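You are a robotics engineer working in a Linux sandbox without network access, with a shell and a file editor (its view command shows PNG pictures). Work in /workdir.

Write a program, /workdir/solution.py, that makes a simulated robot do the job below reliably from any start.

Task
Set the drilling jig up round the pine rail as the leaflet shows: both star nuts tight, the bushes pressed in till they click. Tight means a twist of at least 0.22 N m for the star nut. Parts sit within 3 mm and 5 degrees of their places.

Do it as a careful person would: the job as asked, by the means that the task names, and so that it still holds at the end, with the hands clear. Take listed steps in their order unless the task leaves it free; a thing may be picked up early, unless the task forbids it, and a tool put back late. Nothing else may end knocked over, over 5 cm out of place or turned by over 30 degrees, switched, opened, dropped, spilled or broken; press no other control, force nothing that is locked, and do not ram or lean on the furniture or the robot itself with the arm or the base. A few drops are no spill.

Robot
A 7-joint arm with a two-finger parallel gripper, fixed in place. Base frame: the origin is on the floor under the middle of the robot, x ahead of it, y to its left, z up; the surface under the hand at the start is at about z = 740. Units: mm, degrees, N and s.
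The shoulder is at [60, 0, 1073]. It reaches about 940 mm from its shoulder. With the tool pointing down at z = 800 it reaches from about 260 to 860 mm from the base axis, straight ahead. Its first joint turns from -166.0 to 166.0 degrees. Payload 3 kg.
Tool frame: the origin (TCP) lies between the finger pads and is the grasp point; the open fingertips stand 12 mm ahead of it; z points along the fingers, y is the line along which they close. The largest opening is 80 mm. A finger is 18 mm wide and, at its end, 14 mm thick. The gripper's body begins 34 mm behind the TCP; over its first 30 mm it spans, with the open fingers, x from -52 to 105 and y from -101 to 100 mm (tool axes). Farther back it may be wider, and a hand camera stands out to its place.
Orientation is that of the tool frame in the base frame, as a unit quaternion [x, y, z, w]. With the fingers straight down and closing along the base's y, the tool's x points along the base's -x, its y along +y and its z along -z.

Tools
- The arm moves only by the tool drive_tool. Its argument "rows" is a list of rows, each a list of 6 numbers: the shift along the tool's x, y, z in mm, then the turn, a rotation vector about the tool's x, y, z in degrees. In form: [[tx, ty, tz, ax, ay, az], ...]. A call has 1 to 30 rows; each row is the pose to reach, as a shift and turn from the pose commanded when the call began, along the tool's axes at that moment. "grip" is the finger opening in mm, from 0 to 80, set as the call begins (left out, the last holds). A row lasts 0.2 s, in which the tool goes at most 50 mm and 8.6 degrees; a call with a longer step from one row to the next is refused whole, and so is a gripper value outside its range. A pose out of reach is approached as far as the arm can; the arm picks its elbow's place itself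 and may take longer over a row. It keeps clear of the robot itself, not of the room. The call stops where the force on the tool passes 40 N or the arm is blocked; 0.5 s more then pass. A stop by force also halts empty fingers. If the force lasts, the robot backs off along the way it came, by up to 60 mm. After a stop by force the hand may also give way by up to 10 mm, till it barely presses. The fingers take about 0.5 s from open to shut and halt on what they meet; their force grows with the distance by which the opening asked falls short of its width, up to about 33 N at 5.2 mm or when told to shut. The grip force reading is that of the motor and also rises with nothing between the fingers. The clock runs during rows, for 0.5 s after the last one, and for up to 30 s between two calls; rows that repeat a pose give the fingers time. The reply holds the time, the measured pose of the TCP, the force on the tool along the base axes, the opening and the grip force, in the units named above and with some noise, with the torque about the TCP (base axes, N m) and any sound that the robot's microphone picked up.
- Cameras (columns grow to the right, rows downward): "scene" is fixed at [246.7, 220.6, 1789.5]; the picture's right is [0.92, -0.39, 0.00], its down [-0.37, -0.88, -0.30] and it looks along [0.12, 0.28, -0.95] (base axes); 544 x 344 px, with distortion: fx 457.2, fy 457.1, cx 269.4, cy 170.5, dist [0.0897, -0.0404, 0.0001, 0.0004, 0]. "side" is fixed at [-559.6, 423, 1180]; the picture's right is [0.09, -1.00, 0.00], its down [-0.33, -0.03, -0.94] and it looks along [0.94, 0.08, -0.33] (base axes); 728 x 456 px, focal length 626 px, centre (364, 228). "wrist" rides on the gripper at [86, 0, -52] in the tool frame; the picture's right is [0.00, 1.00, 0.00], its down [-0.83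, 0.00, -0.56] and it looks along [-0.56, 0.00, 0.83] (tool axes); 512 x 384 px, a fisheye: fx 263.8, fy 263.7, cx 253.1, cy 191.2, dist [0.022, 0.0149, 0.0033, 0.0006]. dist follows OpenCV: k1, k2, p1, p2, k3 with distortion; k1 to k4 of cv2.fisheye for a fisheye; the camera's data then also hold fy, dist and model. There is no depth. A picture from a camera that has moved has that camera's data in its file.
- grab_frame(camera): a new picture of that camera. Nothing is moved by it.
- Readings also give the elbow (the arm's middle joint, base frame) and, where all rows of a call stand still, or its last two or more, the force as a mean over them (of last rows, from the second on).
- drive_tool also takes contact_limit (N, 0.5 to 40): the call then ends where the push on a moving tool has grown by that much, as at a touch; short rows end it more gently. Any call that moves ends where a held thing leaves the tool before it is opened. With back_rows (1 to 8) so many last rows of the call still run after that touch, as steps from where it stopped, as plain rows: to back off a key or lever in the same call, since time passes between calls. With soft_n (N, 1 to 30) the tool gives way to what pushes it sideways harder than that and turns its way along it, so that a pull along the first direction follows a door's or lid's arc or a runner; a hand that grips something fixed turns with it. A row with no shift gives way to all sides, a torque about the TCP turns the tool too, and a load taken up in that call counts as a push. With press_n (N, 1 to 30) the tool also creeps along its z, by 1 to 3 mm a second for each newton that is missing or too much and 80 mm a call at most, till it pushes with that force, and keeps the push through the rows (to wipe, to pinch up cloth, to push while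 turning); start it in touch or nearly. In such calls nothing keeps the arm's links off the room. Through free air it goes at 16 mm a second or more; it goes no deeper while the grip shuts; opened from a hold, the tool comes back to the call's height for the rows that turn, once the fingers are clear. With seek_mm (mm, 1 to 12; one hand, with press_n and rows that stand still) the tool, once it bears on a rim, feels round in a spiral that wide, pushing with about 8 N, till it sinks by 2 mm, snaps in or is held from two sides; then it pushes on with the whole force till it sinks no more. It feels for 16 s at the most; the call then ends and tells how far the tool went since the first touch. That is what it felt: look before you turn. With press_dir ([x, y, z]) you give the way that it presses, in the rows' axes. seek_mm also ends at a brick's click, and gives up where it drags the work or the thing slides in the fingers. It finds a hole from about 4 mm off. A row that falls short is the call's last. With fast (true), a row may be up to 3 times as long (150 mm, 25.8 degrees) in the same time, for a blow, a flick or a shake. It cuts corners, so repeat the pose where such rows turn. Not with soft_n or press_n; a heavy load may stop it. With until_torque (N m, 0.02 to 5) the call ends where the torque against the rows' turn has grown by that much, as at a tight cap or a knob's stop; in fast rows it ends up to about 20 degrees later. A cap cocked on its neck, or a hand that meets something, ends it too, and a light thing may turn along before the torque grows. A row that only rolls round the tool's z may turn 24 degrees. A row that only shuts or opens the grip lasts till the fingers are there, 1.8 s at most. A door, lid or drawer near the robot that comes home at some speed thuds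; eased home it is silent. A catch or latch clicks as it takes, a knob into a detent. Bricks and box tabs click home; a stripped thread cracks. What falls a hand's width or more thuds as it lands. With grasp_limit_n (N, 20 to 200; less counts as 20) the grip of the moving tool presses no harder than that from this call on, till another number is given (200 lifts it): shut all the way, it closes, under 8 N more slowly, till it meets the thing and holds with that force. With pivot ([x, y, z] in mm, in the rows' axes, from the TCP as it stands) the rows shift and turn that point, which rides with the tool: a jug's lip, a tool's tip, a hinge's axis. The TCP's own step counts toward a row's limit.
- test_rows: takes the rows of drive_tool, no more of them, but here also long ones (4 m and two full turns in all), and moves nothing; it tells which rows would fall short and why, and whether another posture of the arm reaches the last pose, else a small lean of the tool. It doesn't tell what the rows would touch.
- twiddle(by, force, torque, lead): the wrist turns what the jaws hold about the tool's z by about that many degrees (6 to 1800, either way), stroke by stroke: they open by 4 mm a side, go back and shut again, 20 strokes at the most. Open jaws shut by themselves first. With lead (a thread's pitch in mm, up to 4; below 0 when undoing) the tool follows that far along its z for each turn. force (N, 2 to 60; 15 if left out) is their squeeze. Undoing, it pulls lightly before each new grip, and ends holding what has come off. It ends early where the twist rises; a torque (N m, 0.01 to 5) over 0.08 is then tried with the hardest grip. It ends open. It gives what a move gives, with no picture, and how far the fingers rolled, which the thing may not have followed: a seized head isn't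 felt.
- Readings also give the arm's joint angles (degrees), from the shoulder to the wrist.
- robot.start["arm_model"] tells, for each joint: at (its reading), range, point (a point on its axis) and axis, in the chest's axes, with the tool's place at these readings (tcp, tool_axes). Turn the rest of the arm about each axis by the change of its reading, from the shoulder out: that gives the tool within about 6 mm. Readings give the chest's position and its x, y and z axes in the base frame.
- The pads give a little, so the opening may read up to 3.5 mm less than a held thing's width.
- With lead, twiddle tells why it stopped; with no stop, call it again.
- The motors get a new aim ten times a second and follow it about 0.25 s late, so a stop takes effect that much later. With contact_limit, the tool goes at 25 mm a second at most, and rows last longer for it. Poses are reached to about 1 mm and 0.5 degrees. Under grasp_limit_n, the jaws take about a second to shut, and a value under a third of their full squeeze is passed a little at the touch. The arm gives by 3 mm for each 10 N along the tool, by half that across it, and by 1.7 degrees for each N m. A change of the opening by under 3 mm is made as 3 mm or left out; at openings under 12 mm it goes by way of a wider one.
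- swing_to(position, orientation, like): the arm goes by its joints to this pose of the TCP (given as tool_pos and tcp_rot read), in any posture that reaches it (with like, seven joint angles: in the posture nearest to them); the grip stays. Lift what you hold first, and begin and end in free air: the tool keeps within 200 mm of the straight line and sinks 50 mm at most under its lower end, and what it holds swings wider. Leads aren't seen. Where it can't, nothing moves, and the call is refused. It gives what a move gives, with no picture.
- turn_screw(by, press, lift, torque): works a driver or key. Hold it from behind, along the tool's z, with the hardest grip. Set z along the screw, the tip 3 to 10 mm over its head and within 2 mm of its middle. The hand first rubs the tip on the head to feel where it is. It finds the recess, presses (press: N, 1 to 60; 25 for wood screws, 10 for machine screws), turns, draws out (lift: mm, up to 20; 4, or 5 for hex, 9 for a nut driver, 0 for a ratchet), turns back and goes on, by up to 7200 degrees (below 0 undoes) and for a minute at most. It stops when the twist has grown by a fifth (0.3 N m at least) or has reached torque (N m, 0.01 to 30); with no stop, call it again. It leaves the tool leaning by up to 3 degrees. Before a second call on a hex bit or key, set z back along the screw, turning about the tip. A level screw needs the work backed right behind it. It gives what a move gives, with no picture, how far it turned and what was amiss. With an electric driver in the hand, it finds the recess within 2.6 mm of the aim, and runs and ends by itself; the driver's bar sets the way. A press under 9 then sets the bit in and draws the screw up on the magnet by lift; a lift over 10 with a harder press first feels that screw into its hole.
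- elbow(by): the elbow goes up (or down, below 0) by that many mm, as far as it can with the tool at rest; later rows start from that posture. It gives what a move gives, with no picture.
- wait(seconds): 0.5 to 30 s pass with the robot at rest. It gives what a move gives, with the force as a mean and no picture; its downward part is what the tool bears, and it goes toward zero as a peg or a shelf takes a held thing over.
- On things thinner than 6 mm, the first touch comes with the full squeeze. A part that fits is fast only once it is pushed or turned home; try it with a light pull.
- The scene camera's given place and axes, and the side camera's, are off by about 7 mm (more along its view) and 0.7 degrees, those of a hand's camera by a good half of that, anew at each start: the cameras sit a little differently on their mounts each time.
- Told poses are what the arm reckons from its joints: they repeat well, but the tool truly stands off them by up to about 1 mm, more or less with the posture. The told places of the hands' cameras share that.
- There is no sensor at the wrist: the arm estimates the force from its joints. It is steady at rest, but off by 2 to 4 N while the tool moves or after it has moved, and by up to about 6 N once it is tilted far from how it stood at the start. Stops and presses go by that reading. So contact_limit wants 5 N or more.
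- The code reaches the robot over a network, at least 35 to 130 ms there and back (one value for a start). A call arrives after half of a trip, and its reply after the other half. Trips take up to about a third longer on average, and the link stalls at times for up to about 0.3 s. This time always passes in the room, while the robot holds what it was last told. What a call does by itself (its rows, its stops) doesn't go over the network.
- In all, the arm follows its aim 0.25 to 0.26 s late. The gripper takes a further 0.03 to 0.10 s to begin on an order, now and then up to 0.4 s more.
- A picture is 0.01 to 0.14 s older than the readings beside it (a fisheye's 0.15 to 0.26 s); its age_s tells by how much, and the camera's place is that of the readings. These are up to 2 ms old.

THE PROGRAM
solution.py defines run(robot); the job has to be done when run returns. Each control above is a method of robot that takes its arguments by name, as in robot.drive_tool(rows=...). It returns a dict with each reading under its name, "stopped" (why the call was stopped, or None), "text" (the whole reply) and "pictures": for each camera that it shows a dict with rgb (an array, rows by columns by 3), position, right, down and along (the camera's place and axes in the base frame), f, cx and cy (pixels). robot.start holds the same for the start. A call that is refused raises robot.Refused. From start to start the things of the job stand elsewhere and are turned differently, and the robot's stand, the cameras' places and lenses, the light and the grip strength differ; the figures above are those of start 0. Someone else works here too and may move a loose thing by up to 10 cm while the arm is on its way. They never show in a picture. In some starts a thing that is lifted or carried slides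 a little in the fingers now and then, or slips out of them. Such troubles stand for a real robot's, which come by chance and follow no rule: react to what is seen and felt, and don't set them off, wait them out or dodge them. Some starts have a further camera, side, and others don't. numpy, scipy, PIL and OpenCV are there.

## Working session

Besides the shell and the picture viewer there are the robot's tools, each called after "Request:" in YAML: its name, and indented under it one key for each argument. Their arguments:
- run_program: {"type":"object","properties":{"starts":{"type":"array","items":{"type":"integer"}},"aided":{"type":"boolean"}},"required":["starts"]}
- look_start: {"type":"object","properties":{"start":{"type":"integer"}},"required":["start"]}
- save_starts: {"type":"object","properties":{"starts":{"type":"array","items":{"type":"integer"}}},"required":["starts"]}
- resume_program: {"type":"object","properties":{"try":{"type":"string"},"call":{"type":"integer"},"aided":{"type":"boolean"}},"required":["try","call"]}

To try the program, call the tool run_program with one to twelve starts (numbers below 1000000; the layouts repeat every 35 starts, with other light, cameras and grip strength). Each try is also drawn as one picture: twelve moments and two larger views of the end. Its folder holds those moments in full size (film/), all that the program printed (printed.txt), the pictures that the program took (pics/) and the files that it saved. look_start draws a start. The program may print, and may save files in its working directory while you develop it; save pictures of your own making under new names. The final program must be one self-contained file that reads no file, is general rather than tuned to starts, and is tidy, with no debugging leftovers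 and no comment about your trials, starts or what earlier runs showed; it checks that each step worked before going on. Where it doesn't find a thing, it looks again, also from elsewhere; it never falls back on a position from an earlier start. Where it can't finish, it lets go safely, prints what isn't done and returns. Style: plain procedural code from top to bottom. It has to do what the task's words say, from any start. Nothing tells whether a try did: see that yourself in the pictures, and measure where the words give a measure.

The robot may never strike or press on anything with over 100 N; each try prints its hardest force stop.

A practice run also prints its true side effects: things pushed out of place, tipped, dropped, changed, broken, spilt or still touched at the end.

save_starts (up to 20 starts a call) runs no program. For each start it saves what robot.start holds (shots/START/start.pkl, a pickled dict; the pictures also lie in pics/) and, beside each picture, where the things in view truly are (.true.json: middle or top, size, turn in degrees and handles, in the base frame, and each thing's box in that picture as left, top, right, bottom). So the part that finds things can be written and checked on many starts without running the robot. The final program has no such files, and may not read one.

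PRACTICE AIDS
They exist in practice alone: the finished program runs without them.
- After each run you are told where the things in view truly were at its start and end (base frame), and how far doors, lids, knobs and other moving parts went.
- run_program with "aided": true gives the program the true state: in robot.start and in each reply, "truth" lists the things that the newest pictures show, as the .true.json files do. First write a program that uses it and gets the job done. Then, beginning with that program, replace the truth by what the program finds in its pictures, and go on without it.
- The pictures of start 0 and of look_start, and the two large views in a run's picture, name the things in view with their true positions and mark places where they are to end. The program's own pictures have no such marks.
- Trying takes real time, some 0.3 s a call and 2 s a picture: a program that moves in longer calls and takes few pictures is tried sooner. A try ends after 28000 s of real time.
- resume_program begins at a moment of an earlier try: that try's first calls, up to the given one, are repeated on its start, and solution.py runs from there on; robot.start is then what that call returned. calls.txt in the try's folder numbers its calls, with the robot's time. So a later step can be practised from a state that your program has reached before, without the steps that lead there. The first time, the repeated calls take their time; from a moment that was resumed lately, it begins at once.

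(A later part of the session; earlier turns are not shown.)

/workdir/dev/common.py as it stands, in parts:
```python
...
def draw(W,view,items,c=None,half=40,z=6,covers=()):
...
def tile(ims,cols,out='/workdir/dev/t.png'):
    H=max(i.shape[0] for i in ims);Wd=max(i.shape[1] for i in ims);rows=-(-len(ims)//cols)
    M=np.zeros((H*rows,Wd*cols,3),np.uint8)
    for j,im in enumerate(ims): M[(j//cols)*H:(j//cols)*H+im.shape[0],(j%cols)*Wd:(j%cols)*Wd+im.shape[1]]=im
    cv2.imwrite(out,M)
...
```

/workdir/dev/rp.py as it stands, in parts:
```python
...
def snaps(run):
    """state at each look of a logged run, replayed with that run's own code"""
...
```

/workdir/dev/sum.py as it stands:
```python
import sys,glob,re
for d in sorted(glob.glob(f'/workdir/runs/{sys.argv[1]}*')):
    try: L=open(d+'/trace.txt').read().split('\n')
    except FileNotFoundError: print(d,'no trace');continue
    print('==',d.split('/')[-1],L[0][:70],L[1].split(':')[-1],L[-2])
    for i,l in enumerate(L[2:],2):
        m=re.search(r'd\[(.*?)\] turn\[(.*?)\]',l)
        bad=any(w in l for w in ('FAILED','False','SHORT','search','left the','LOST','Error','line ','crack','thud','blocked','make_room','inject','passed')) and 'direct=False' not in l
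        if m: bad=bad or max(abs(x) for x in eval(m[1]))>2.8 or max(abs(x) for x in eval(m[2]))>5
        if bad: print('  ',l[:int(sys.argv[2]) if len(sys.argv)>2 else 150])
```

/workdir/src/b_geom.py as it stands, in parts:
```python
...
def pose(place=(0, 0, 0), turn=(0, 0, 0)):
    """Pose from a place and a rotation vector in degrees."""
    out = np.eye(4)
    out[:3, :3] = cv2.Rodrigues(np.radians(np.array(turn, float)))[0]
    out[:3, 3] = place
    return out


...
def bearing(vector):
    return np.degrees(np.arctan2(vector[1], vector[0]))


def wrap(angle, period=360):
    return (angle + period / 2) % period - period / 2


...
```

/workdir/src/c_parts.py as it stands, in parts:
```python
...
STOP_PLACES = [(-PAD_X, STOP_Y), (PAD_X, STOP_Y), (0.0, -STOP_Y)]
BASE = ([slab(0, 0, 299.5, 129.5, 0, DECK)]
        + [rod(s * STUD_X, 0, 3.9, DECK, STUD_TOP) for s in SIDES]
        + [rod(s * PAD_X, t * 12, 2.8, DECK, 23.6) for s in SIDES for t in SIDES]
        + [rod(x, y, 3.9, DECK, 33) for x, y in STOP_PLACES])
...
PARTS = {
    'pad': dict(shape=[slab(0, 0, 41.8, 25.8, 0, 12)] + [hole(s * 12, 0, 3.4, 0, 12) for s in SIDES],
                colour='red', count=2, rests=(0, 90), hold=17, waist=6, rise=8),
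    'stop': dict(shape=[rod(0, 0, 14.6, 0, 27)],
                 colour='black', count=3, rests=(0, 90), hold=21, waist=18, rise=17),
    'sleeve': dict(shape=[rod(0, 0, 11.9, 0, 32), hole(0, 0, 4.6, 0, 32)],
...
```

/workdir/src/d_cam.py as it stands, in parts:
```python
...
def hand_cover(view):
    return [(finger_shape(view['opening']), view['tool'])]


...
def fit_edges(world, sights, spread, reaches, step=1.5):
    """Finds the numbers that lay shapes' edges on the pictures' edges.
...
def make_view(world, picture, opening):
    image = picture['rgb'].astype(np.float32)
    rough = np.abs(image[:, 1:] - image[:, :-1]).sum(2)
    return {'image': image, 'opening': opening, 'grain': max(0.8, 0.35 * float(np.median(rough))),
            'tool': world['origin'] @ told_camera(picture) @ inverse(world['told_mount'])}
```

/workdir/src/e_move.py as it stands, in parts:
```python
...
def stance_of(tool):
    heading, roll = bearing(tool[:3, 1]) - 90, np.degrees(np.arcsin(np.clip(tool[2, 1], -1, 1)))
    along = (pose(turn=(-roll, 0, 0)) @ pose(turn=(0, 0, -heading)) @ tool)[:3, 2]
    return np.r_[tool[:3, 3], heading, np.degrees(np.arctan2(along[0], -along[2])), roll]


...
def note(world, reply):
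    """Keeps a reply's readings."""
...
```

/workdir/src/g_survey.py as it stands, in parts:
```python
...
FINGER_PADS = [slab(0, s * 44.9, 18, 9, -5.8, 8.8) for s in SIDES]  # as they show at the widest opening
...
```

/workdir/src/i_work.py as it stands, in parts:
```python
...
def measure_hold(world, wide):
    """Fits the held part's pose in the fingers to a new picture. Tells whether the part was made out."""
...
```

Request:
run_program:
  starts: [2,1,3,5,14,15,21,8]

```text
start 2: the program ran to its end; ended at 845 s after 344 calls; force stops 0; side effects: none; picture: runs/021_start2/film.png
truly, at the start (base frame, mm): rest pad middle [742.0, -29.0, 746.0], turned -178.0 degrees; rest pad middle [363.0, 198.0, 746.0], turned 33.0 degrees; round locating stop middle [756.0, -366.0, 753.0], turned 15.0 degrees; round locating stop middle [359.0, -278.0, 753.0], turned 62.0 degrees; round locating stop middle [676.0, 181.0, 753.0], turned 17.0 degrees; pine rail blank middle [432.0, 338.0, 750.0], turned -169.0 degrees; spacer sleeve middle [756.0, 31.0, 756.0], turned 91.0 degrees; spacer sleeve middle [581.0, 414.0, 756.0], turned -87.0 degrees; drill plate middle [705.0, 5.0, 759.0], turned -90.0 degrees; drill bush middle [675.0, -186.0, 751.0], turned 126.0 degrees; drill bush middle [812.0, -98.0, 751.0], turned -19.0 degrees; star nut middle [683.0, -281.0, 754.0], turned -86.0 degrees; star nut middle [392.0, -48.0, 754.0], turned 133.0 degrees
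truly, at the end (base frame, mm): rest pad middle [582.0, -57.0, 762.0], turned 90.0 degrees; rest pad middle [582.0, 66.0, 762.0], turned -90.0 degrees; round locating stop middle [544.0, 5.0, 769.0], turned 75.0 degrees; round locating stop middle [621.0, -57.0, 769.0], turned 60.0 degrees; round locating stop middle [620.0, 67.0, 769.0], turned 17.0 degrees; pine rail blank middle [583.0, 4.0, 778.0], turned -90.0 degrees; spacer sleeve middle [582.0, 118.0, 772.0], turned 67.0 degrees; spacer sleeve middle [582.0, -108.0, 772.0], turned -162.0 degrees; drill plate middle [582.0, 5.0, 793.0], turned -90.0 degrees; drill bush middle [582.0, 75.0, 801.0], turned -160.0 degrees; drill bush middle [582.0, -65.0, 801.0], turned -94.0 degrees; star nut middle [582.0, -108.0, 812.0], turned -103.0 degrees; star nut middle [582.0, 118.0, 812.0], turned 70.0 degrees; jig leaflet middle [943.0, 12.0, 873.0], turned -90.0 degrees
The jig is set up.

start 1: the program ran to its end; ended at 854 s after 331 calls; force stops 0; side effects: none; picture: runs/021_start1/film.png
truly, at the start (base frame, mm): rest pad middle [168.0, 794.0, 746.0], turned -16.0 degrees; rest pad middle [104.0, 737.0, 746.0], turned -25.0 degrees; round locating stop middle [492.0, 510.0, 753.0], turned -111.0 degrees; round locating stop middle [680.0, 471.0, 753.0], turned 152.0 degrees; round locating stop middle [237.0, 853.0, 753.0], turned -52.0 degrees; pine rail blank middle [35.0, 580.0, 750.0], turned -2.0 degrees; spacer sleeve middle [208.0, 536.0, 756.0], turned 13.0 degrees; spacer sleeve middle [67.0, 834.0, 756.0], turned 55.0 degrees; drill plate middle [389.0, 679.0, 759.0], turned -45.0 degrees; drill bush middle [585.0, 393.0, 751.0], turned 9.0 degrees; drill bush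 middle [577.0, 461.0, 751.0], turned 60.0 degrees; star nut middle [495.0, 666.0, 754.0], turned 63.0 degrees; star nut middle [371.0, 390.0, 754.0], turned -117.0 degrees
truly, at the end (base frame, mm): rest pad middle [346.0, 548.0, 762.0], turned -45.0 degrees; rest pad middle [258.0, 636.0, 762.0], turned -45.0 degrees; round locating stop middle [285.0, 663.0, 769.0], turned -96.0 degrees; round locating stop middle [373.0, 575.0, 769.0], turned 91.0 degrees; round locating stop middle [275.0, 565.0, 769.0], turned 173.0 degrees; pine rail blank middle [302.0, 592.0, 778.0], turned -45.0 degrees; spacer sleeve middle [222.0, 672.0, 772.0], turned 11.0 degrees; spacer sleeve middle [382.0, 512.0, 772.0], turned -34.0 degrees; drill plate middle [302.0, 592.0, 793.0], turned -45.0 degrees; drill bush middle [351.0, 543.0, 801.0], turned -170.0 degrees; drill bush middle [253.0, 642.0, 801.0], turned 148.0 degrees; star nut middle [382.0, 512.0, 812.0], turned -117.0 degrees; star nut middle [222.0, 672.0, 812.0], turned 125.0 degrees; jig leaflet middle [558.0, 842.0, 873.0], turned -46.0 degrees
The jig is set up.

start 3: the program ran to its end; ended at 1260 s after 519 calls; force stops 0; side effects: none; picture: runs/021_start3/film.png
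truly, at the start (base frame, mm): rest pad middle [540.0, 546.0, 746.0], turned -130.0 degrees; rest pad middle [407.0, 569.0, 746.0], turned 10.0 degrees; round locating stop middle [806.0, 2.0, 753.0], turned 178.0 degrees; round locating stop middle [733.0, -17.0, 753.0], turned 18.0 degrees; round locating stop middle [490.0, 628.0, 753.0], turned -153.0 degrees; pine rail blank middle [246.0, 381.0, 750.0], turned -177.0 degrees; spacer sleeve middle [622.0, 519.0, 756.0], turned 138.0 degrees; spacer sleeve middle [556.0, 597.0, 756.0], turned 73.0 degrees; drill plate middle [672.0, 396.0, 759.0], turned -45.0 degrees; drill bush middle [594.0, 69.0, 751.0], turned -11.0 degrees; drill bush middle [711.0, 119.0, 751.0], turned -27.0 degrees; star nut middle [768.0, 254.0, 754.0], turned -154.0 degrees; star nut middle [888.0, 285.0, 754.0], turned 31.0 degrees
truly, at the end (base frame, mm): rest pad middle [628.0, 265.0, 762.0], turned 134.0 degrees; rest pad middle [541.0, 353.0, 762.0], turned -45.0 degrees; round locating stop middle [557.0, 282.0, 769.0], turned -147.0 degrees; round locating stop middle [568.0, 380.0, 769.0], turned 34.0 degrees; round locating stop middle [656.0, 293.0, 769.0], turned 169.0 degrees; pine rail blank middle [586.0, 309.0, 778.0], turned -45.0 degrees; spacer sleeve middle [505.0, 389.0, 772.0], turned 137.0 degrees; spacer sleeve middle [664.0, 229.0, 772.0], turned 35.0 degrees; drill plate middle [584.0, 309.0, 793.0], turned -45.0 degrees; drill bush middle [535.0, 359.0, 801.0], turned 77.0 degrees; drill bush middle [634.0, 260.0, 801.0], turned -132.0 degrees; star nut middle [505.0, 389.0, 812.0], turned 60.0 degrees; star nut middle [665.0, 229.0, 812.0], turned -1.0 degrees; jig leaflet middle [776.0, 608.0,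 873.0], turned -48.0 degrees
The stop has slipped out of the fingers.
The stop has slipped out of the fingers.
The sleeve has slipped out of the fingers.
The sleeve has slipped out of the fingers.
The jig is set up.

start 5: the program ran to its end; ended at 684 s after 494 calls; force stops 0; side effects: none; picture: runs/021_start5/film.png
truly, at the start (base frame, mm): rest pad middle [508.0, 542.0, 746.0], turned 163.0 degrees; rest pad middle [322.0, 360.0, 746.0], turned 80.0 degrees; round locating stop middle [681.0, 119.0, 753.0], turned -174.0 degrees; round locating stop middle [909.0, 179.0, 753.0], turned 94.0 degrees; round locating stop middle [312.0, 245.0, 753.0], turned -151.0 degrees; pine rail blank middle [364.0, 629.0, 750.0], turned -158.0 degrees; spacer sleeve middle [244.0, 391.0, 756.0], turned 95.0 degrees; spacer sleeve middle [434.0, 443.0, 756.0], turned -113.0 degrees; drill plate middle [672.0, 396.0, 759.0], turned -45.0 degrees; drill bush middle [832.0, 191.0, 751.0], turned -126.0 degrees; drill bush middle [799.0, 39.0, 751.0], turned 98.0 degrees; star nut middle [478.0, 184.0, 754.0], turned -138.0 degrees; star nut middle [659.0, 33.0, 754.0], turned 178.0 degrees
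truly, at the end (base frame, mm): rest pad middle [541.0, 353.0, 762.0], turned 135.0 degrees; rest pad middle [629.0, 265.0, 762.0], turned -45.0 degrees; round locating stop middle [568.0, 380.0, 769.0], turned -174.0 degrees; round locating stop middle [886.0, 100.0, 753.0], turned -177.0 degrees; round locating stop middle [656.0, 292.0, 769.0], turned 179.0 degrees; pine rail blank middle [364.0, 629.0, 750.0], turned -158.0 degrees; spacer sleeve middle [244.0, 391.0, 756.0], turned 95.0 degrees; spacer sleeve middle [434.0, 443.0, 756.0], turned -113.0 degrees; drill plate middle [672.0, 396.0, 759.0], turned -45.0 degrees; drill bush middle [832.0, 191.0, 751.0], turned -126.0 degrees; drill bush middle [799.0, 39.0, 751.0], turned 98.0 degrees; star nut middle [478.0, 184.0, 754.0], turned -138.0 degrees; star nut middle [659.0, 33.0, 754.0], turned 178.0 degrees; jig leaflet middle [832.0, 478.0, 873.0], turned -56.0 degrees
Not done: stop, sleeve, sleeve, rail, plate, nut, nut, bush, bush.

start 14: the program ran to its end; ended at 801 s after 299 calls; force stops 0; side effects: none; picture: runs/021_start14/film.png
truly, at the start (base frame, mm): rest pad middle [625.0, 366.0, 746.0], turned -40.0 degrees; rest pad middle [667.0, -23.0, 746.0], turned 175.0 degrees; round locating stop middle [540.0, -337.0, 753.0], turned 48.0 degrees; round locating stop middle [479.0, -337.0, 753.0], turned -120.0 degrees; round locating stop middle [791.0, 202.0, 753.0], turned -91.0 degrees; pine rail blank middle [437.0, 307.0, 750.0], turned 157.0 degrees; spacer sleeve middle [467.0, 14.0, 756.0], turned 20.0 degrees; spacer sleeve middle [740.0, 269.0, 756.0], turned 109.0 degrees; drill plate middle [705.0, -45.0, 759.0], turned -90.0 degrees; drill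 bush middle [463.0, -231.0, 751.0], turned 106.0 degrees; drill bush middle [669.0, -337.0, 751.0], turned 153.0 degrees; star nut middle [538.0, -238.0, 754.0], turned 18.0 degrees; star nut middle [698.0, -216.0, 754.0], turned -7.0 degrees
truly, at the end (base frame, mm): rest pad middle [582.0, 17.0, 762.0], turned -90.0 degrees; rest pad middle [582.0, -107.0, 762.0], turned 90.0 degrees; round locating stop middle [620.0, 17.0, 769.0], turned 49.0 degrees; round locating stop middle [544.0, -45.0, 769.0], turned -121.0 degrees; round locating stop middle [620.0, -107.0, 769.0], turned -90.0 degrees; pine rail blank middle [583.0, -46.0, 778.0], turned -90.0 degrees; spacer sleeve middle [582.0, 68.0, 772.0], turned 20.0 degrees; spacer sleeve middle [582.0, -158.0, 772.0], turned 104.0 degrees; drill plate middle [582.0, -45.0, 793.0], turned -90.0 degrees; drill bush middle [582.0, 25.0, 801.0], turned -165.0 degrees; drill bush middle [582.0, -115.0, 801.0], turned 63.0 degrees; star nut middle [582.0, -158.0, 812.0], turned -98.0 degrees; star nut middle [582.0, 68.0, 812.0], turned -98.0 degrees; jig leaflet middle [903.0, -93.0, 873.0], turned -92.0 degrees
The jig is set up.

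start 15: the program ran to its end; ended at 860 s after 340 calls; force stops 0; side effects: none; picture: runs/021_start15/film.png
truly, at the start (base frame, mm): rest pad middle [645.0, 399.0, 746.0], turned 64.0 degrees; rest pad middle [751.0, 442.0, 746.0], turned -62.0 degrees; round locating stop middle [453.0, -236.0, 753.0], turned -135.0 degrees; round locating stop middle [502.0, 28.0, 753.0], turned -17.0 degrees; round locating stop middle [767.0, 537.0, 753.0], turned 56.0 degrees; pine rail blank middle [458.0, 325.0, 750.0], turned 16.0 degrees; spacer sleeve middle [790.0, 296.0, 756.0], turned -166.0 degrees; spacer sleeve middle [683.0, 299.0, 756.0], turned 130.0 degrees; drill plate middle [755.0, 105.0, 759.0], turned -90.0 degrees; drill bush middle [847.0, -55.0, 751.0], turned 165.0 degrees; drill bush middle [668.0, -271.0, 751.0], turned 83.0 degrees; star nut middle [726.0, -153.0, 754.0], turned -169.0 degrees; star nut middle [387.0, -260.0, 754.0], turned -32.0 degrees
truly, at the end (base frame, mm): rest pad middle [632.0, 167.0, 762.0], turned -89.0 degrees; rest pad middle [632.0, 43.0, 762.0], turned -90.0 degrees; round locating stop middle [670.0, 43.0, 769.0], turned -135.0 degrees; round locating stop middle [670.0, 167.0, 769.0], turned -16.0 degrees; round locating stop middle [594.0, 105.0, 769.0], turned -154.0 degrees; pine rail blank middle [632.0, 106.0, 778.0], turned 90.0 degrees; spacer sleeve middle [632.0, -8.0, 772.0], turned -166.0 degrees; spacer sleeve middle [632.0, 218.0, 772.0], turned 70.0 degrees; drill plate middle [632.0, 105.0, 793.0], turned -90.0 degrees; drill bush middle [632.0, 175.0, 801.0], turned -104.0 degrees; drill bush middle [632.0, 35.0, 801.0], turned 54.0 degrees; star nut middle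 [632.0, 218.0, 812.0], turned 141.0 degrees; star nut middle [632.0, -8.0, 812.0], turned -40.0 degrees; jig leaflet middle [982.0, 211.0, 873.0], turned -94.0 degrees
The jig is set up.

start 21: the program ran to its end; ended at 319 s after 186 calls; force stops 0; side effects: none; picture: runs/021_start21/film.png
truly, at the start (base frame, mm): rest pad middle [370.0, 285.0, 746.0], turned -39.0 degrees; rest pad middle [279.0, 714.0, 746.0], turned 96.0 degrees; round locating stop middle [595.0, 139.0, 753.0], turned 58.0 degrees; round locating stop middle [707.0, 106.0, 753.0], turned -9.0 degrees; round locating stop middle [365.0, 362.0, 753.0], turned 148.0 degrees; pine rail blank middle [390.0, 763.0, 750.0], turned 143.0 degrees; spacer sleeve middle [337.0, 588.0, 756.0], turned -70.0 degrees; spacer sleeve middle [315.0, 529.0, 756.0], turned 166.0 degrees; drill plate middle [566.0, 502.0, 759.0], turned -45.0 degrees; drill bush middle [448.0, 272.0, 751.0], turned 155.0 degrees; drill bush middle [785.0, 233.0, 751.0], turned 0.0 degrees; star nut middle [518.0, 132.0, 754.0], turned 72.0 degrees; star nut middle [620.0, 75.0, 754.0], turned 147.0 degrees
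truly, at the end (base frame, mm): rest pad middle [435.0, 459.0, 762.0], turned -44.0 degrees; rest pad middle [522.0, 371.0, 762.0], turned -45.0 degrees; round locating stop middle [550.0, 398.0, 769.0], turned 57.0 degrees; round locating stop middle [452.0, 388.0, 769.0], turned 65.0 degrees; round locating stop middle [462.0, 486.0, 769.0], turned 148.0 degrees; pine rail blank middle [390.0, 763.0, 750.0], turned 143.0 degrees; spacer sleeve middle [559.0, 335.0, 772.0], turned -118.0 degrees; spacer sleeve middle [399.0, 495.0, 772.0], turned 166.0 degrees; drill plate middle [566.0, 502.0, 759.0], turned -45.0 degrees; drill bush middle [448.0, 272.0, 751.0], turned 155.0 degrees; drill bush middle [785.0, 233.0, 751.0], turned 0.0 degrees; star nut middle [518.0, 132.0, 754.0], turned 72.0 degrees; star nut middle [620.0, 75.0, 754.0], turned 147.0 degrees
The sleeve has slipped out of the fingers.
The sleeve has slipped out of the fingers.
Not done: rail, plate, nut, nut, bush, bush.

start 8: the program ran to its end; ended at 839 s after 339 calls; force stops 0; side effects: none; picture: runs/021_start8/film.png
truly, at the start (base frame, mm): rest pad middle [795.0, 260.0, 746.0], turned 9.0 degrees; rest pad middle [616.0, 359.0, 746.0], turned -87.0 degrees; round locating stop middle [365.0, -92.0, 753.0], turned 105.0 degrees; round locating stop middle [451.0, -343.0, 753.0], turned 175.0 degrees; round locating stop middle [445.0, -79.0, 753.0], turned 72.0 degrees; pine rail blank middle [581.0, 204.0, 750.0], turned -118.0 degrees; spacer sleeve middle [426.0, 60.0, 756.0], turned -142.0 degrees; spacer sleeve middle [403.0, 230.0, 756.0], turned 17.0 degrees; drill plate middle [705.0, -45.0, 759.0], turned -90.0 degrees; drill bush middle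 [757.0, 3.0, 751.0], turned -10.0 degrees; drill bush middle [779.0, -186.0, 751.0], turned 11.0 degrees; star nut middle [508.0, -293.0, 754.0], turned 23.0 degrees; star nut middle [841.0, -288.0, 754.0], turned 155.0 degrees
truly, at the end (base frame, mm): rest pad middle [582.0, 17.0, 762.0], turned -90.0 degrees; rest pad middle [582.0, -107.0, 762.0], turned -90.0 degrees; round locating stop middle [620.0, -107.0, 769.0], turned 104.0 degrees; round locating stop middle [544.0, -45.0, 769.0], turned 174.0 degrees; round locating stop middle [620.0, 17.0, 769.0], turned 73.0 degrees; pine rail blank middle [582.0, -45.0, 778.0], turned -89.0 degrees; spacer sleeve middle [582.0, 68.0, 772.0], turned -142.0 degrees; spacer sleeve middle [582.0, -158.0, 772.0], turned -44.0 degrees; drill plate middle [582.0, -45.0, 793.0], turned -90.0 degrees; drill bush middle [582.0, -115.0, 801.0], turned -99.0 degrees; drill bush middle [582.0, 25.0, 801.0], turned 101.0 degrees; star nut middle [582.0, 68.0, 812.0], turned -41.0 degrees; star nut middle [582.0, -158.0, 812.0], turned 83.0 degrees; jig leaflet middle [919.0, -26.0, 873.0], turned -87.0 degrees
The jig is set up.
```

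```bash
cd /workdir; python3 dev/sum.py 021
```

```text
== 021_start1 [26 39s] calibrate: share 0.92 mount [88.3, -3.0, -59.0] z0 739.5  [6.0, 263.0] -1 cpu 27
== 021_start14 [26 39s] calibrate: share 0.93 mount [88.5, 2.3, -51.1] z0 739.8  [47.0, 227.0] -2 cpu 23
== 021_start15 [27 40s] calibrate: share 0.88 mount [91.8, -0.0, -54.3] z0 741.0  [-111.0, 255.0] -3 cpu 33
   [107 177s] make_room: False
   [120 198s] search: stop[-434.0, 132.1, 13.5] up1.00 yaw0 s1.00
== 021_start2 [25 38s] calibrate: share 0.93 mount [90.7, 0.8, -54.2] z0 740.0  [-7.0, 267.0] 1 cpu 28
   [42 73s] pick_up: pad[33.8, 160.2, 6.0] up1.00 yaw-178 s0.80 FAILED
   [44 76s] search: pad[33.5, 160.2, 6.0] up1.00 yaw-178 s0.94
   [46 79s] pick_up: pad[33.5, 160.2, 6.0] up1.00 yaw-178 s0.94 FAILED
   [48 82s] search: pad[33.7, 160.6, 6.0] up1.00 yaw-178 s0.95
   [50 85s] pick_up: pad[33.7, 160.6, 6.0] up1.00 yaw-178 s0.95 FAILED
   [52 88s] search: pad[33.0, 160.6, 6.0] up1.00 yaw-178 s0.97
   [63 108s] make_room: True
   [69 117s] measure_hold: True d[3.2, -0.1, -0.6] turn[-0.2, 5.5, 0.1] open 41.2
== 021_start21 [26 40s] calibrate: share 0.96 mount [84.2, -0.0, -57.1] z0 739.9  [-111.0, 258.0] 2 cpu 25
   [126]   drive_tool stopped in row 5: the held thing left the tool; the commanded pose is now the measured one 
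   [128 223s] pick_up: sleeve[-222.9, 23.3, 16.0] up1.00 yaw0 s1.00 FAILED
   [130 225s] search: sleeve[-227.5, 23.7, 16.0] up1.00 yaw0 s0.92
   [138]   drive_tool stopped in row 6: the held thing left the tool; the commanded pose is now the measured one 
   [138 237s] travel: SHORT of [113.0, -0.9, 106.5, -270.0, -0.4, 0.1] at [-140.1, 17.8, 119.9, 89.9, -0.0, 0.3]
   [140 242s] insert: False LOST
   [142 244s] search: sleeve[-198.4, 21.7, 16.0] up1.00 yaw0 s0.90
   [157 270s] make_room: False
   [171 292s] search: rail[-308.2, 183.1, 10.0] up1.00 yaw-172 s0.99
   [171 292s] make_room: False
   [185 315s] search: rail[-308.5, 182.8, 10.0] up1.00 yaw-171 s0.99
   [185 315s] make_room: False
== 021_start3 [27 43s] calibrate: share 0.93 mount [84.3, -0.7, -58.6] z0 739.8  [-81.0, 254.0] -3 cpu 34
   [88]   drive_tool stopped in row 5: the held thing left the tool; the commanded pose is now the measured one 
   [88 147s] travel: SHORT of [62.2, 38.1, 64.2, -270.0, -1.0, -0.1] at [-249.2, 142.1, 99.6, -230.7, -0.1, 0.2]
   [90 152s] insert: False LOST
   [92 154s] search: stop[374.9, -58.3, 13.5] up1.00 yaw0 s0.99; stop[-303.8, 144.5, 13.5] up1.00 yaw-0 s1.01
   [116]   drive_tool stopped in row 7: the held thing left the tool; the commanded pose is now the measured one 
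   [116 193s] travel: SHORT of [0.3, -38.2, 63.7, -270.0, -1.2, 0.1] at [260.8, -52.5, 100.7, 38.1, -0.1, 0.5]
   [118 197s] insert: False LOST
   [120 200s] search: stop[309.1, -57.2, 13.5] up1.00 yaw-0 s0.95
   [159]   drive_tool stopped in row 5: the held thing left the tool; the commanded pose is now the measured one 
   [159 262s] travel: SHORT of [113.3, -0.4, 106.5, -270.0, -0.9, -0.1] at [-182.9, 160.2, 120.2, -217.4, -0.1, 0.1]
   [161 267s] insert: False LOST
   [163 269s] search: sleeve[-206.3, 160.9, 11.9] up0.00 yaw-141 s0.94
   [184]   drive_tool stopped in row 5: the held thing left the tool; the commanded pose is now the measured one 
   [186 310s] pick_up: sleeve[-239.9, 15.7, 17.6] up0.98 yaw-172 s0.70 FAILED
   [188 312s] search: sleeve[-240.8, 18.5, 16.0] up1.00 yaw0 s0.92
   [217 366s] measure_hold: True d[0.7, -0.2, -6.3] turn[-0.0, -10.1, 0.2] open 44.5
   [217 366s] insert: False off [2.5, 0.8, 25.6, -0.4, 10.1, 0.1]
   [233 399s] measure_hold: True d[-1.3, -0.1, -2.9] turn[-0.0, -4.7, 0.4] open 44.9
   [238 422s] measure_hold: True d[0.2, -0.1, -4.4] turn[-0.0, -7.3, 0.2] open 44.5
   [238 422s] insert: False off [3.9, -1.5, 21.1, 0.8, 7.1, 0.5]
   [268 496s] measure_hold: True d[0.6, 0.1, -4.4] turn[0.1, -7.1, -0.1] open 44.5
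   [268 496s] insert: False off [1.1, -0.1, 22.5, 0.1, 6.9, 0.5]
   [288 551s] measure_hold: True d[0.4, -0.1, -3.4] turn[-0.1, -6.6, 0.1] open 44.5
   [298 584s] measure_hold: True d[-0.0, -0.1, -4.0] turn[-0.1, -6.9, 0.1] open 44.5
   [298 584s] insert: False off [3.4, -4.5, 21.3, -0.0, 7.0, -0.0]
   [328 661s] measure_hold: True d[0.6, -0.1, -4.5] turn[-0.0, -6.8, 0.1] open 44.5
   [328 661s] insert: False off [-3.2, -3.8, 20.9, -0.5, 7.3, 0.1]
== 021_start5 [30 50s] calibrate: share 0.76 mount [82.7, 2.7, -48.4] z0 744.3  [40.0, 205.0] -11 cpu 36
   [107 144s] insert: False off [-1.6, 0.2, 13.0, -0.1, -0.2, 0.4]
   [188 236s] insert: False off [-2.0, -0.8, 12.7, 0.0, -0.3, -0.1]
== 021_start8 [26 39s] calibrate: share 0.94 mount [89.1, 2.9, -54.6] z0 740.4  [-16.0, 243.0] 3 cpu 23
```

```bash
cd /workdir; cut -c1-170 runs/021_start5/trace.txt | sed -n '4,32p'; sed -n '/pick_up: rail/,/seated: rail/p' runs/021_start3/trace.txt | cut -c1-170 | head -60; cat > dev/q7.py <<'E'
exec(open('/workdir/dev/rp.py').read())
S,log=snaps('021_start5');ims=[]
W=next(s for s in S if 'take_stock' not in s['fn'])['w']
for s in S:
    if 'take_stock' in s['fn']:
        v=make_view(W,log[s['i']-1][2]['pictures']['wrist'],80);ims.append(cv2.resize(draw(W,v,[(BASE,np.eye(4))],z=1),None,fx=.7,fy=.7,interpolation=cv2.INTER_AREA))
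        print(s['i'],s['fn'][0],stance_of(v['tool']).round())
tile(ims,4)
E
python3 dev/q7.py
```

```text
[36 68s] measure_hold: True d[-1.1, 0.4, 1.1] turn[-0.0, -2.0, 0.1] open 24.7
[37 70s] pick_up: pad[-222.2, 111.9, 6.0] up1.00 yaw-62 s0.99 -> [-217.4, 110.3, 17.0, -241.7, 0.0, 0.0] direct=True m7 cost 0
[39 74s] measure_hold: True d[2.3, 0.5, -1.5] turn[0.0, 1.1, 0.1] open 24.7
[43 78s] measure_hold: True d[0.1, 0.1, -0.1] turn[0.0, 0.0, -0.1] open 24.7
[47 82s] measure_hold: True d[-0.3, 0.0, -0.1] turn[0.0, 0.8, -0.1] open 24.7
[51 86s] measure_hold: True d[0.0, -0.0, -0.0] turn[-0.0, -0.1, -0.1] open 24.7
[55 90s] measure_hold: True d[-0.0, 0.0, -0.1] turn[0.0, 0.2, -0.1] open 24.7
[59 94s] measure_hold: True d[0.1, 0.0, -0.0] turn[0.0, 0.1, -0.1] open 24.7
[63 98s] measure_hold: True d[0.0, 0.0, -0.1] turn[-0.1, 0.1, -0.1] open 24.7
[67 102s] measure_hold: True d[0.0, 0.0, -0.0] turn[-0.0, 0.0, -0.0] open 24.7
[71 106s] measure_hold: True d[0.0, 0.0, -0.0] turn[-0.0, -0.1, -0.1] open 24.7
[75 110s] measure_hold: True d[0.0, -0.0, -0.0] turn[-0.0, 0.0, -0.0] open 24.7
[79 114s] measure_hold: True d[-0.0, -0.0, 0.0] turn[-0.1, 0.0, -0.0] open 24.7
[83 119s] measure_hold: True d[0.0, 0.0, -0.0] turn[-0.0, 0.1, 0.0] open 24.7
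[87 123s] measure_hold: True d[-0.0, -0.0, 0.0] turn[-0.0, -0.0, -0.0] open 24.7
[91 127s] measure_hold: True d[-0.0, -0.0, 0.0] turn[0.0, -0.1, -0.0] open 24.7
[95 131s] measure_hold: True d[-0.0, -0.0, 0.0] turn[-0.0, -0.1, 0.0] open 24.7
[99 136s] measure_hold: True d[-0.0, -0.0, -0.0] turn[-0.0, -0.1, -0.0] open 24.7
[103 140s] measure_hold: True d[0.0, 0.0, 0.0] turn[-0.0, 0.1, -0.0] open 24.7
[107 144s] measure_hold: True d[0.0, 0.0, -0.1] turn[-0.0, -0.0, -0.0] open 24.7
[107 144s] insert: False off [-1.6, 0.2, 13.0, -0.1, -0.2, 0.4]
[111 154s] put_down: [-280.0, 60.0, 76.4, -259.0, -0.1, -0.1]
[117 162s] measure_hold: True d[0.4, 0.7, -0.6] turn[0.1, -0.4, 0.1] open 24.7
[118 164s] pick_up: pad[-281.2, 58.6, 6.6] up1.00 yaw101 s0.70 -> [-280.2, 59.6, 17.0, -259.0, 0.0, 0.0] direct=True m7 cost 2
[120 167s] measure_hold: True d[0.2, 0.1, -0.2] turn[0.1, 0.1, -0.1] open 24.7
[124 171s] measure_hold: True d[0.1, 0.0, -0.0] turn[0.1, 0.1, -0.1] open 24.7
[128 175s] measure_hold: True d[0.0, 0.0, -0.0] turn[0.0, 0.0, -0.1] open 24.7
[132 179s] measure_hold: True d[0.0, 0.0, 0.0] turn[0.0, 0.1, -0.1] open 24.7
[136 183s] measure_hold: True d[-0.0, 0.0, -0.0] turn[-0.0, 0.0, -0.1] open 24.7
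[210 351s] pick_up: rail[-281.1, -178.4, 10.0] up1.00 yaw47 s0.88 -> [-261.4, -159.6, 17.0, -132.4, 0.0, 0.0] direct=True m7 cost 14
[212 355s] measure_hold: True d[-0.9, 0.0, -1.9] turn[-0.0, -3.1, 0.1] open 44.9
[215]   drive_tool stopped in row 2: it sank and bears again, or is held from two sides; the commanded pose i 
[217 366s] measure_hold: True d[0.7, -0.2, -6.3] turn[-0.0, -10.1, 0.2] open 44.5
[217 366s] insert: False off [2.5, 0.8, 25.6, -0.4, 10.1, 0.1]
[223 381s] put_down: [259.8, -218.8, 75.7, 12.1, -12.3, 0.0]
[229 389s] measure_hold: True d[-0.4, 0.3, -0.1] turn[0.0, -0.2, 0.1] open 44.9
[230 391s] pick_up: rail[289.6, -212.8, 10.2] up1.00 yaw12 s0.70 -> [259.7, -219.3, 17.3, 11.7, 0.0, -0.1] direct=True m7 cost 12
[233 399s] measure_hold: True d[-1.3, -0.1, -2.9] turn[-0.0, -4.7, 0.4] open 44.9
[238 422s] measure_hold: True d[0.2, -0.1, -4.4] turn[-0.0, -7.3, 0.2] open 44.5
[238 422s] insert: False off [3.9, -1.5, 21.1, 0.8, 7.1, 0.5]
[243 436s] put_down: [260.0, -220.2, 76.3, 11.9, -12.4, -0.3]
[249 444s] measure_hold: True d[-0.9, 0.2, -0.5] turn[-0.1, -0.7, 0.1] open 44.5
[250 446s] pick_up: rail[292.1, -213.0, 10.2] up1.00 yaw12 s0.70 -> [262.3, -219.0, 17.3, 11.5, 0.0, -0.7] direct=True m7 cost 12
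[253 453s] measure_hold: True d[-0.3, -0.0, 0.5] turn[0.0, 0.5, 0.0] open 44.5
[256]   drive_tool stopped in row 2: it sank and bears again, or is held from two sides; the commanded pose i 
[258 462s] measure_hold: True d[-0.9, -0.1, -1.5] turn[0.0, -2.8, 0.1] open 44.5
[261]   drive_tool stopped in row 2: it sank and bears again, or is held from two sides; the commanded pose i 
[263 474s] measure_hold: True d[-0.8, -0.0, -1.2] turn[-0.2, -1.6, 0.1] open 44.5
[268 496s] measure_hold: True d[0.6, 0.1, -4.4] turn[0.1, -7.1, -0.1] open 44.5
[268 496s] insert: False off [1.1, -0.1, 22.5, 0.1, 6.9, 0.5]
[273 511s] put_down: [260.2, -219.4, 76.8, 12.1, -11.7, -0.6]
[279 519s] measure_hold: True d[-0.6, 0.2, 1.1] turn[-0.1, 0.3, 0.2] open 44.5
[280 520s] pick_up: rail[292.2, -212.3, 11.7] up1.00 yaw12 s0.70 -> [262.2, -218.4, 18.4, 12.0, 0.0, -0.4] direct=True m7 cost 12
[283 528s] measure_hold: True d[1.7, 0.0, 2.6] turn[-0.0, 3.8, 0.0] open 44.5
[288 551s] measure_hold: True d[0.4, -0.1, -3.4] turn[-0.1, -6.6, 0.1] open 44.5
[291]   drive_tool stopped in row 2: it sank and bears again, or is held from two sides; the commanded pose i 
[293 561s] measure_hold: True d[-0.0, 0.1, -1.7] turn[0.0, -3.3, -0.1] open 44.5
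[298 584s] measure_hold: True d[-0.0, -0.1, -4.0] turn[-0.1, -6.9, 0.1] open 44.5
[298 584s] insert: False off [3.4, -4.5, 21.3, -0.0, 7.0, -0.0]
[303 598s] put_down: [260.0, -219.8, 77.3, 11.8, -13.5, -0.5]
[309 607s] measure_hold: True d[-0.9, 0.6, 1.1] turn[-0.0, 0.8, -0.1] open 44.9
[310 609s] pick_up: rail[288.6, -213.2, 10.3] up1.00 yaw11 s0.70 -> [258.9, -219.6, 17.3, 11.5, 0.0, -0.0] direct=True m7 cost 12
[313 617s] measure_hold: True d[-0.2, -0.2, -0.9] turn[-0.0, -0.5, 0.2] open 44.9
[316]   drive_tool stopped in row 2: it sank and bears again, or is held from two sides; the commanded pose i 
[318 628s] measure_hold: True d[-1.0, -0.2, -1.3] turn[-0.0, -2.2, 0.3] open 44.5
[321]   drive_tool stopped in row 2: it sank and bears again, or is held from two sides; the commanded pose i 
[323 638s] measure_hold: True d[-1.5, -0.1, -2.3] turn[-0.0, -3.6, 0.2] open 44.5
[328 661s] measure_hold: True d[0.6, -0.1, -4.5] turn[-0.0, -6.8, 0.1] open 44.5
[328 661s] insert: False off [-3.2, -3.8, 20.9, -0.5, 7.3, 0.1]
[332 672s] put_down: [319.9, -219.5, 77.0, -171.7, -12.4, -0.2]
[338 686s] measure_hold: True d[0.2, 0.3, -0.3] turn[-0.0, -0.0, -0.0] open 44.5
[339 687s] pick_up: rail[287.2, -224.5, 10.1] up1.00 yaw-172 s0.70 -> [255.0, -229.3, 17.0, 8.1, 0.0, -0.1] direct=True m7 cost 14
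[342 695s] measure_hold: True d[1.6, -0.0, 0.1] turn[0.0, 0.2, 0.1] open 44.5
[344 699s] insert: True off [0.4, 0.8, 0.3, 0.1, -0.0, -0.0]
[348 704s] seated: rail True [-0.0, 1.3, 0.1] tilt 0.6
2 find_base [-102. -163.  335.   83.  -15.   -0.]
5 look_from [-295. -130.  244.   87.  -22.   -0.]
7 look_from [-286.   98.  245.   88.  -22.   -0.]
9 look_from [  5.  87. 244.  88. -22.   0.]
12 look_from [284. 106. 291.  87.  11.  -0.]
15 look_from [ 274. -155.  244.   87.  -22.   -0.]
18 look_from [  -5. -144.  245.   88.  -22.    0.]
21 look_from [ -1. -37. 123.  88.   0.  -0.]
24 look_from [-25.  12. 123.   8.  -0.  -0.]
26 look_from [  2.  28. 119.  87. -28.   0.]
28 look_from [  25.   12.  122. -192.   -0.   -0.]
30 look_from [   0.   26.  122. -112.    0.   -0.]
```

View /workdir/dev/t.png

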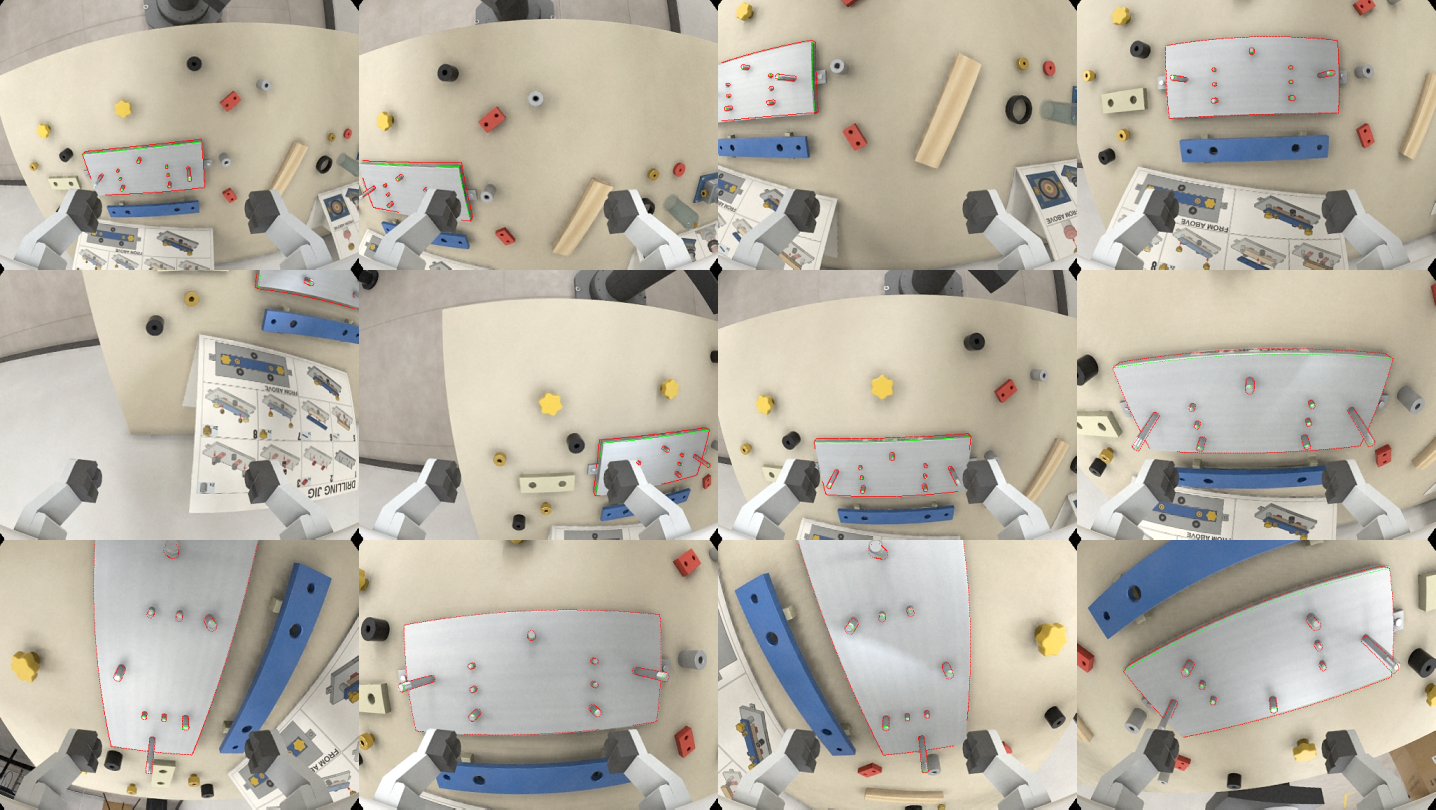

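```bash
cd /workdir; cat > dev/q8.py <<'E'
exec(open('/workdir/dev/rp.py').read())
np.set_printoptions(suppress=True,linewidth=200)
for run in sorted(glob.glob('runs/021*'))+['runs/019_start4','runs/019_start0','runs/019_start24']:
    S,log=snaps(run);W0=S[1]['w'];Wf=next(s for s in S if 'take_stock' not in s['fn'])['w']
    V=[s['view'] for s in S if s['fn'][0]=='look_from' and 'take_stock' in s['fn']]
    W=dict(W0);still=dict(V[0],image=np.median([v['image'] for v in V],axis=0).astype(np.float32),tool=np.eye(4))
    fits=[];t0=time.time()
    for st in np.stack(np.meshgrid(*[(-5,0,5)]*3),-1).reshape(-1,3):
        n,sh,c=fit_edges(W,[(still,FINGER_PADS,lambda n:pose(-(n+st)),[])],[4,4,4],[8,5,3,2,2],1.5)
        fits.append((round(sh,2),*(W['mount'][:3,3]+n+st).round(1)))
    fits.sort(reverse=True)
    print(run[5:],Wf['mount'][:3,3].round(1),np.array(fits[0]),'next',next((np.array(f) for f in fits if np.abs(np.subtract(f,fits[0])[1:]).max()>1),None),sum(np.abs(np.subtract(f,fits[0])[1:]).max()<1 for f in fits),round(time.time()-t0,1))
E
python3 dev/q8.py; grep -E "insert|seated" runs/021_start3/trace.txt | grep -v LOST | head -14 | cut -c1-100
```

```text
021_start1 [ 88.3  -3.  -59. ] [  0.84  88.6   -2.5  -58.8 ] next [  0.72  84.9    0.5  -55.7 ] 3 0.2
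021_start14 [ 88.5   2.3 -51.1] [  0.78  88.8    1.7  -51.  ] next [  0.64  85.     4.1  -48.7 ] 2 0.2
021_start15 [ 91.8  -0.  -54.3] [  0.78  91.5   -0.9  -53.3 ] next [  0.67  91.3   -0.9  -55.8 ] 2 0.1
021_start2 [ 90.7   0.8 -54.2] [  0.85  91.     1.1  -53.5 ] next [  0.76  90.8    1.1  -56.8 ] 3 0.2
021_start21 [ 84.2  -0.  -57.1] [  0.88  84.     0.   -57.5 ] next [  0.78  83.7   -0.   -49.5 ] 3 0.1
021_start3 [ 84.3  -0.7 -58.6] [  0.88  84.9   -0.9  -58.9 ] next [  0.69  88.5    0.6  -57.7 ] 2 0.2
021_start5 [ 82.7   2.7 -48.4] [  0.85  79.7    2.3  -44.6 ] next [  0.73  82.8   -4.6  -54.1 ] 1 0.2
021_start8 [ 89.1   2.9 -54.6] [  0.87  89.     2.6  -54.9 ] next [  0.68  91.8   -4.4  -57.1 ] 2 0.2
019_start4 [ 85.5  -1.7 -58.8] [  0.88  85.3   -2.1  -59.2 ] next [  0.69  86.9   -3.3  -58.5 ] 1 0.2
019_start0 [ 84.2   3.8 -53.4] [  0.87  84.     5.6  -53.3 ] next [  0.75  83.8    5.5  -55.9 ] 2 0.2
019_start24 [ 89.    1.6 -56. ] [  0.88  88.9    1.1  -55.8 ] next [  0.64  82.3    4.8  -52.1 ] 4 0.2
[46 77s] insert: True off [-0.8, -0.4, 4.3, 0.1, -0.1, -0.1]
[50 82s] seated: pad True [-0.1, -0.5, 0.2] tilt 0.4
[61 103s] insert: True off [-0.8, 0.2, 4.4, 0.2, 0.2, -0.1]
[65 109s] seated: pad True [-0.0, -0.1, 0.6] tilt 0.4
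[76 130s] insert: True off [-0.9, -0.0, 0.7, -360.0, 0.1, -0.1]
[80 134s] seated: stop True [-0.5, -0.4, 1.1] tilt 0.8
[103 174s] insert: True off [-0.6, 0.1, 0.9, -360.0, 0.2, -0.1]
[107 178s] seated: stop True [-0.3, -0.5, 1.0] tilt 0.9
[131 218s] insert: True off [-0.6, 0.7, 0.9, 0.2, -0.1, 0.1]
[135 223s] seated: stop True [0.1, 0.1, 1.3] tilt 1.1
[146 244s] insert: True off [-0.5, -0.1, 0.6, 0.1, 0.0, 0.4]
[150 248s] seated: sleeve True [-0.2, -0.0, -0.6] tilt 0.8
[199 333s] insert: True off [-0.2, 0.9, 0.3, -0.1, 0.2, 0.0]
[203 337s] seated: sleeve True [-0.2, 0.3, 0.9] tilt 0.7
```

```bash
cd /workdir; cat > dev/q9.py <<'E'
exec(open('/workdir/dev/rp.py').read())
np.set_printoptions(suppress=True,linewidth=200)
ims=[]
for run in sys.argv[1:]:
  S,log=snaps(run)
  for s in S:
    if s['fn'][:2]!=['measure_hold','insert'] or s['seat'][0]!='rail': continue
    W,v=dict(s['w'],heard=''),s['view'];W['held']=dict(W['held']);look=lambda w:v;measure_hold(W,True)
    F=v['tool']@W['held']['pose'];cov=hand_cover(v)+[(PARTS['rail']['shape'],F)]
    out=[]
    for x,y in STOP_PLACES:
        n,sh,c=fit_edges(W,[(v,PARTS['stop']['shape'],lambda n:pose((x+n[0],y+n[1],16)),cov)],[1,1],[4,3,2,2],1)
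        out.append(f"{n.round(1)}{sh:.1f}/{c}")
    n,k,r=log[s['i']];note(W,r);n,k,r=log[s['i']+1];note(W,r);G=W['tool']@W['held']['pose']
    print(run,s['i'],*out,'| rail',G[:3,3].round(1),round(wrap(bearing(G[:3,0]),180),1),'F',(W['origin'][:3,:3]@r['ft_force']).round(0),(r['stopped'] or '')[:17])
    if len(ims)<4: ims.append(draw(W,v,[(PARTS['stop']['shape'],pose((x,y,16))) for x,y in STOP_PLACES],z=1,covers=cov))
tile(ims,2)
E
python3 dev/q9.py 021_start3 021_start1 021_start2 021_start8 021_start14 021_start15 019_start4 019_start0
```

```text
021_start3 212 [0. 0.]0.0/0 [-0.2  0.4]1.0/82 [-0.5  0.6]1.0/21 | rail [-0.   0.7 37.4] 0.1 F [ 0. -1.  1.] stopped in row 8:
021_start3 217 [-1.   1.1]1.0/47 [-0.2  1. ]1.0/105 [-1.   0.2]1.0/15 | rail [ 290.2 -213.8   35.4] 11.7 F [-1. -0.  0.] 
021_start3 233 [-1.5  1. ]1.0/19 [-0.6  1.1]1.0/97 [-0.5  0.6]1.0/16 | rail [ 0.1  0.7 33.5] -0.1 F [-0.  0. -2.] stopped in row 9:
021_start3 238 [-0.9  0.1]0.0/18 [0.1 0.8]1.0/116 [0. 0.]0.0/0 | rail [ 290.9 -213.2   34.9] 11.5 F [-1.  0. -1.] 
021_start3 253 [-1.1  0.7]1.0/24 [0.4 0.7]1.0/81 [-0.1 -0. ]1.0/14 | rail [-0.8  1.  44.7] 0.3 F [-1. -1.  1.] stopped in row 5:
021_start3 258 [-1.3  0.8]1.0/31 [-0.1  0.9]1.0/95 [-0.6 -0.1]1.0/17 | rail [ 0.8  1.6 44. ] 0.1 F [-1. -1.  1.] stopped in row 6:
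021_start3 263 [-1.5  1.1]1.0/60 [-0.2  0.5]1.0/98 [-0.4  0.2]1.0/7 | rail [-1.4 -0.7 33.3] 0.1 F [-0.  0.  2.] stopped in row 9:
021_start3 268 [-0.7  0.9]1.0/29 [-0.1  0.9]1.0/108 [-0.6  0.2]1.0/6 | rail [ 291.  -214.1   34.4] 11.5 F [-1.  0. -3.] 
021_start3 283 [-1.   0.5]1.0/19 [0.  1.1]1.0/73 [-0.   0.1]1.0/12 | rail [-0.3 -0.3 33.4] -0.1 F [-1.  0.  2.] stopped in row 9:
021_start3 288 [-1.4  0.5]1.0/23 [-0.2  0.9]1.0/110 [-0.6 -0.2]1.0/15 | rail [ 0.2  1.5 44.5] 0.3 F [-1. -0.  2.] stopped in row 5:
021_start3 293 [-1.5  0.4]1.0/32 [-0.2  0.4]1.0/98 [-0.6 -0.1]1.0/16 | rail [-1.3 -0.7 33.3] 0.1 F [-1. -0.  1.] stopped in row 9:
021_start3 298 [-0.7  0.2]0.0/17 [-0.1  1. ]1.0/128 [0. 0.]0.0/0 | rail [ 288.1 -214.5   35.4] 11.4 F [ 0. -1. -1.] 
021_start3 313 [-0.6  0.2]1.0/7 [-0.   1.1]1.0/77 [-0.1  0.1]1.0/18 | rail [-0.5  1.4 44.3] 0.2 F [-1. -1.  0.] stopped in row 5:
021_start3 318 [-0.6  0.5]1.0/28 [-0.2  0.4]1.0/96 [-0.5  0.2]1.0/15 | rail [ 0.5  2.1 44. ] 0.1 F [-1.  0.  1.] stopped in row 6:
021_start3 323 [-1.1  0.5]1.0/41 [-0.2  0.5]1.0/104 [-0.5  0.1]1.0/10 | rail [-0.9  0.1 43.9] 0.1 F [-1. -1.  0.] stopped in row 6:
021_start3 328 [-1.2  0.1]1.0/19 [-0.3  1. ]1.0/129 [-0.5  0.2]1.0/8 | rail [ 287.3 -224.5    0.1] 7.9 F [-1.  0.  3.] 
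021_start3 342 [-1.2  0.8]1.0/20 [-0.  1.]1.0/82 [-0.1  0.1]1.0/14 | rail [ 0.4  0.7 28.3] 0.1 F [-0. -2.  3.] 
021_start1 153 [0. 0.]0.0/0 [-0.6 -0.3]1.0/49 [ 0.  -0.2]1.0/21 | rail [ 0.5  0.7 27.9] -0.2 F [ 0. -0.  2.] 
021_start8 178 [0. 0.]0.0/0 [-0.3 -0.3]1.0/57 [-0.3  0.1]1.0/20 | rail [-0.4  0.6 28.1] 0.1 F [-2.  0.  2.] 
021_start14 153 [0. 0.]0.0/0 [-0.6 -0.3]1.0/49 [ 0.  -0.2]1.0/21 | rail [ 0.5  0.7 27.9] -0.2 F [ 0. -0.  2.] 
021_start15 190 [0. 0.]0.0/0 [ 0.8 -0.3]1.0/80 [ 0.2 -0.4]1.0/13 | rail [-0.4 -0.1 28.1] -0.0 F [-1. -0.  5.] 
019_start4 251 [-1.1  0.5]1.0/20 [-0.1  0.5]1.0/85 [-0.  0.]1.0/10 | rail [-0.2 -0.  53. ] 0.0 F [-1.  3. -1.] 
019_start0 235 [0. 0.]0.0/0 [0.6 0.6]1.0/51 [-0.2 -0.7]1.0/23 | rail [ 0.4  0.3 52.3] -0.3 F [-2. -0. -1.] 
```

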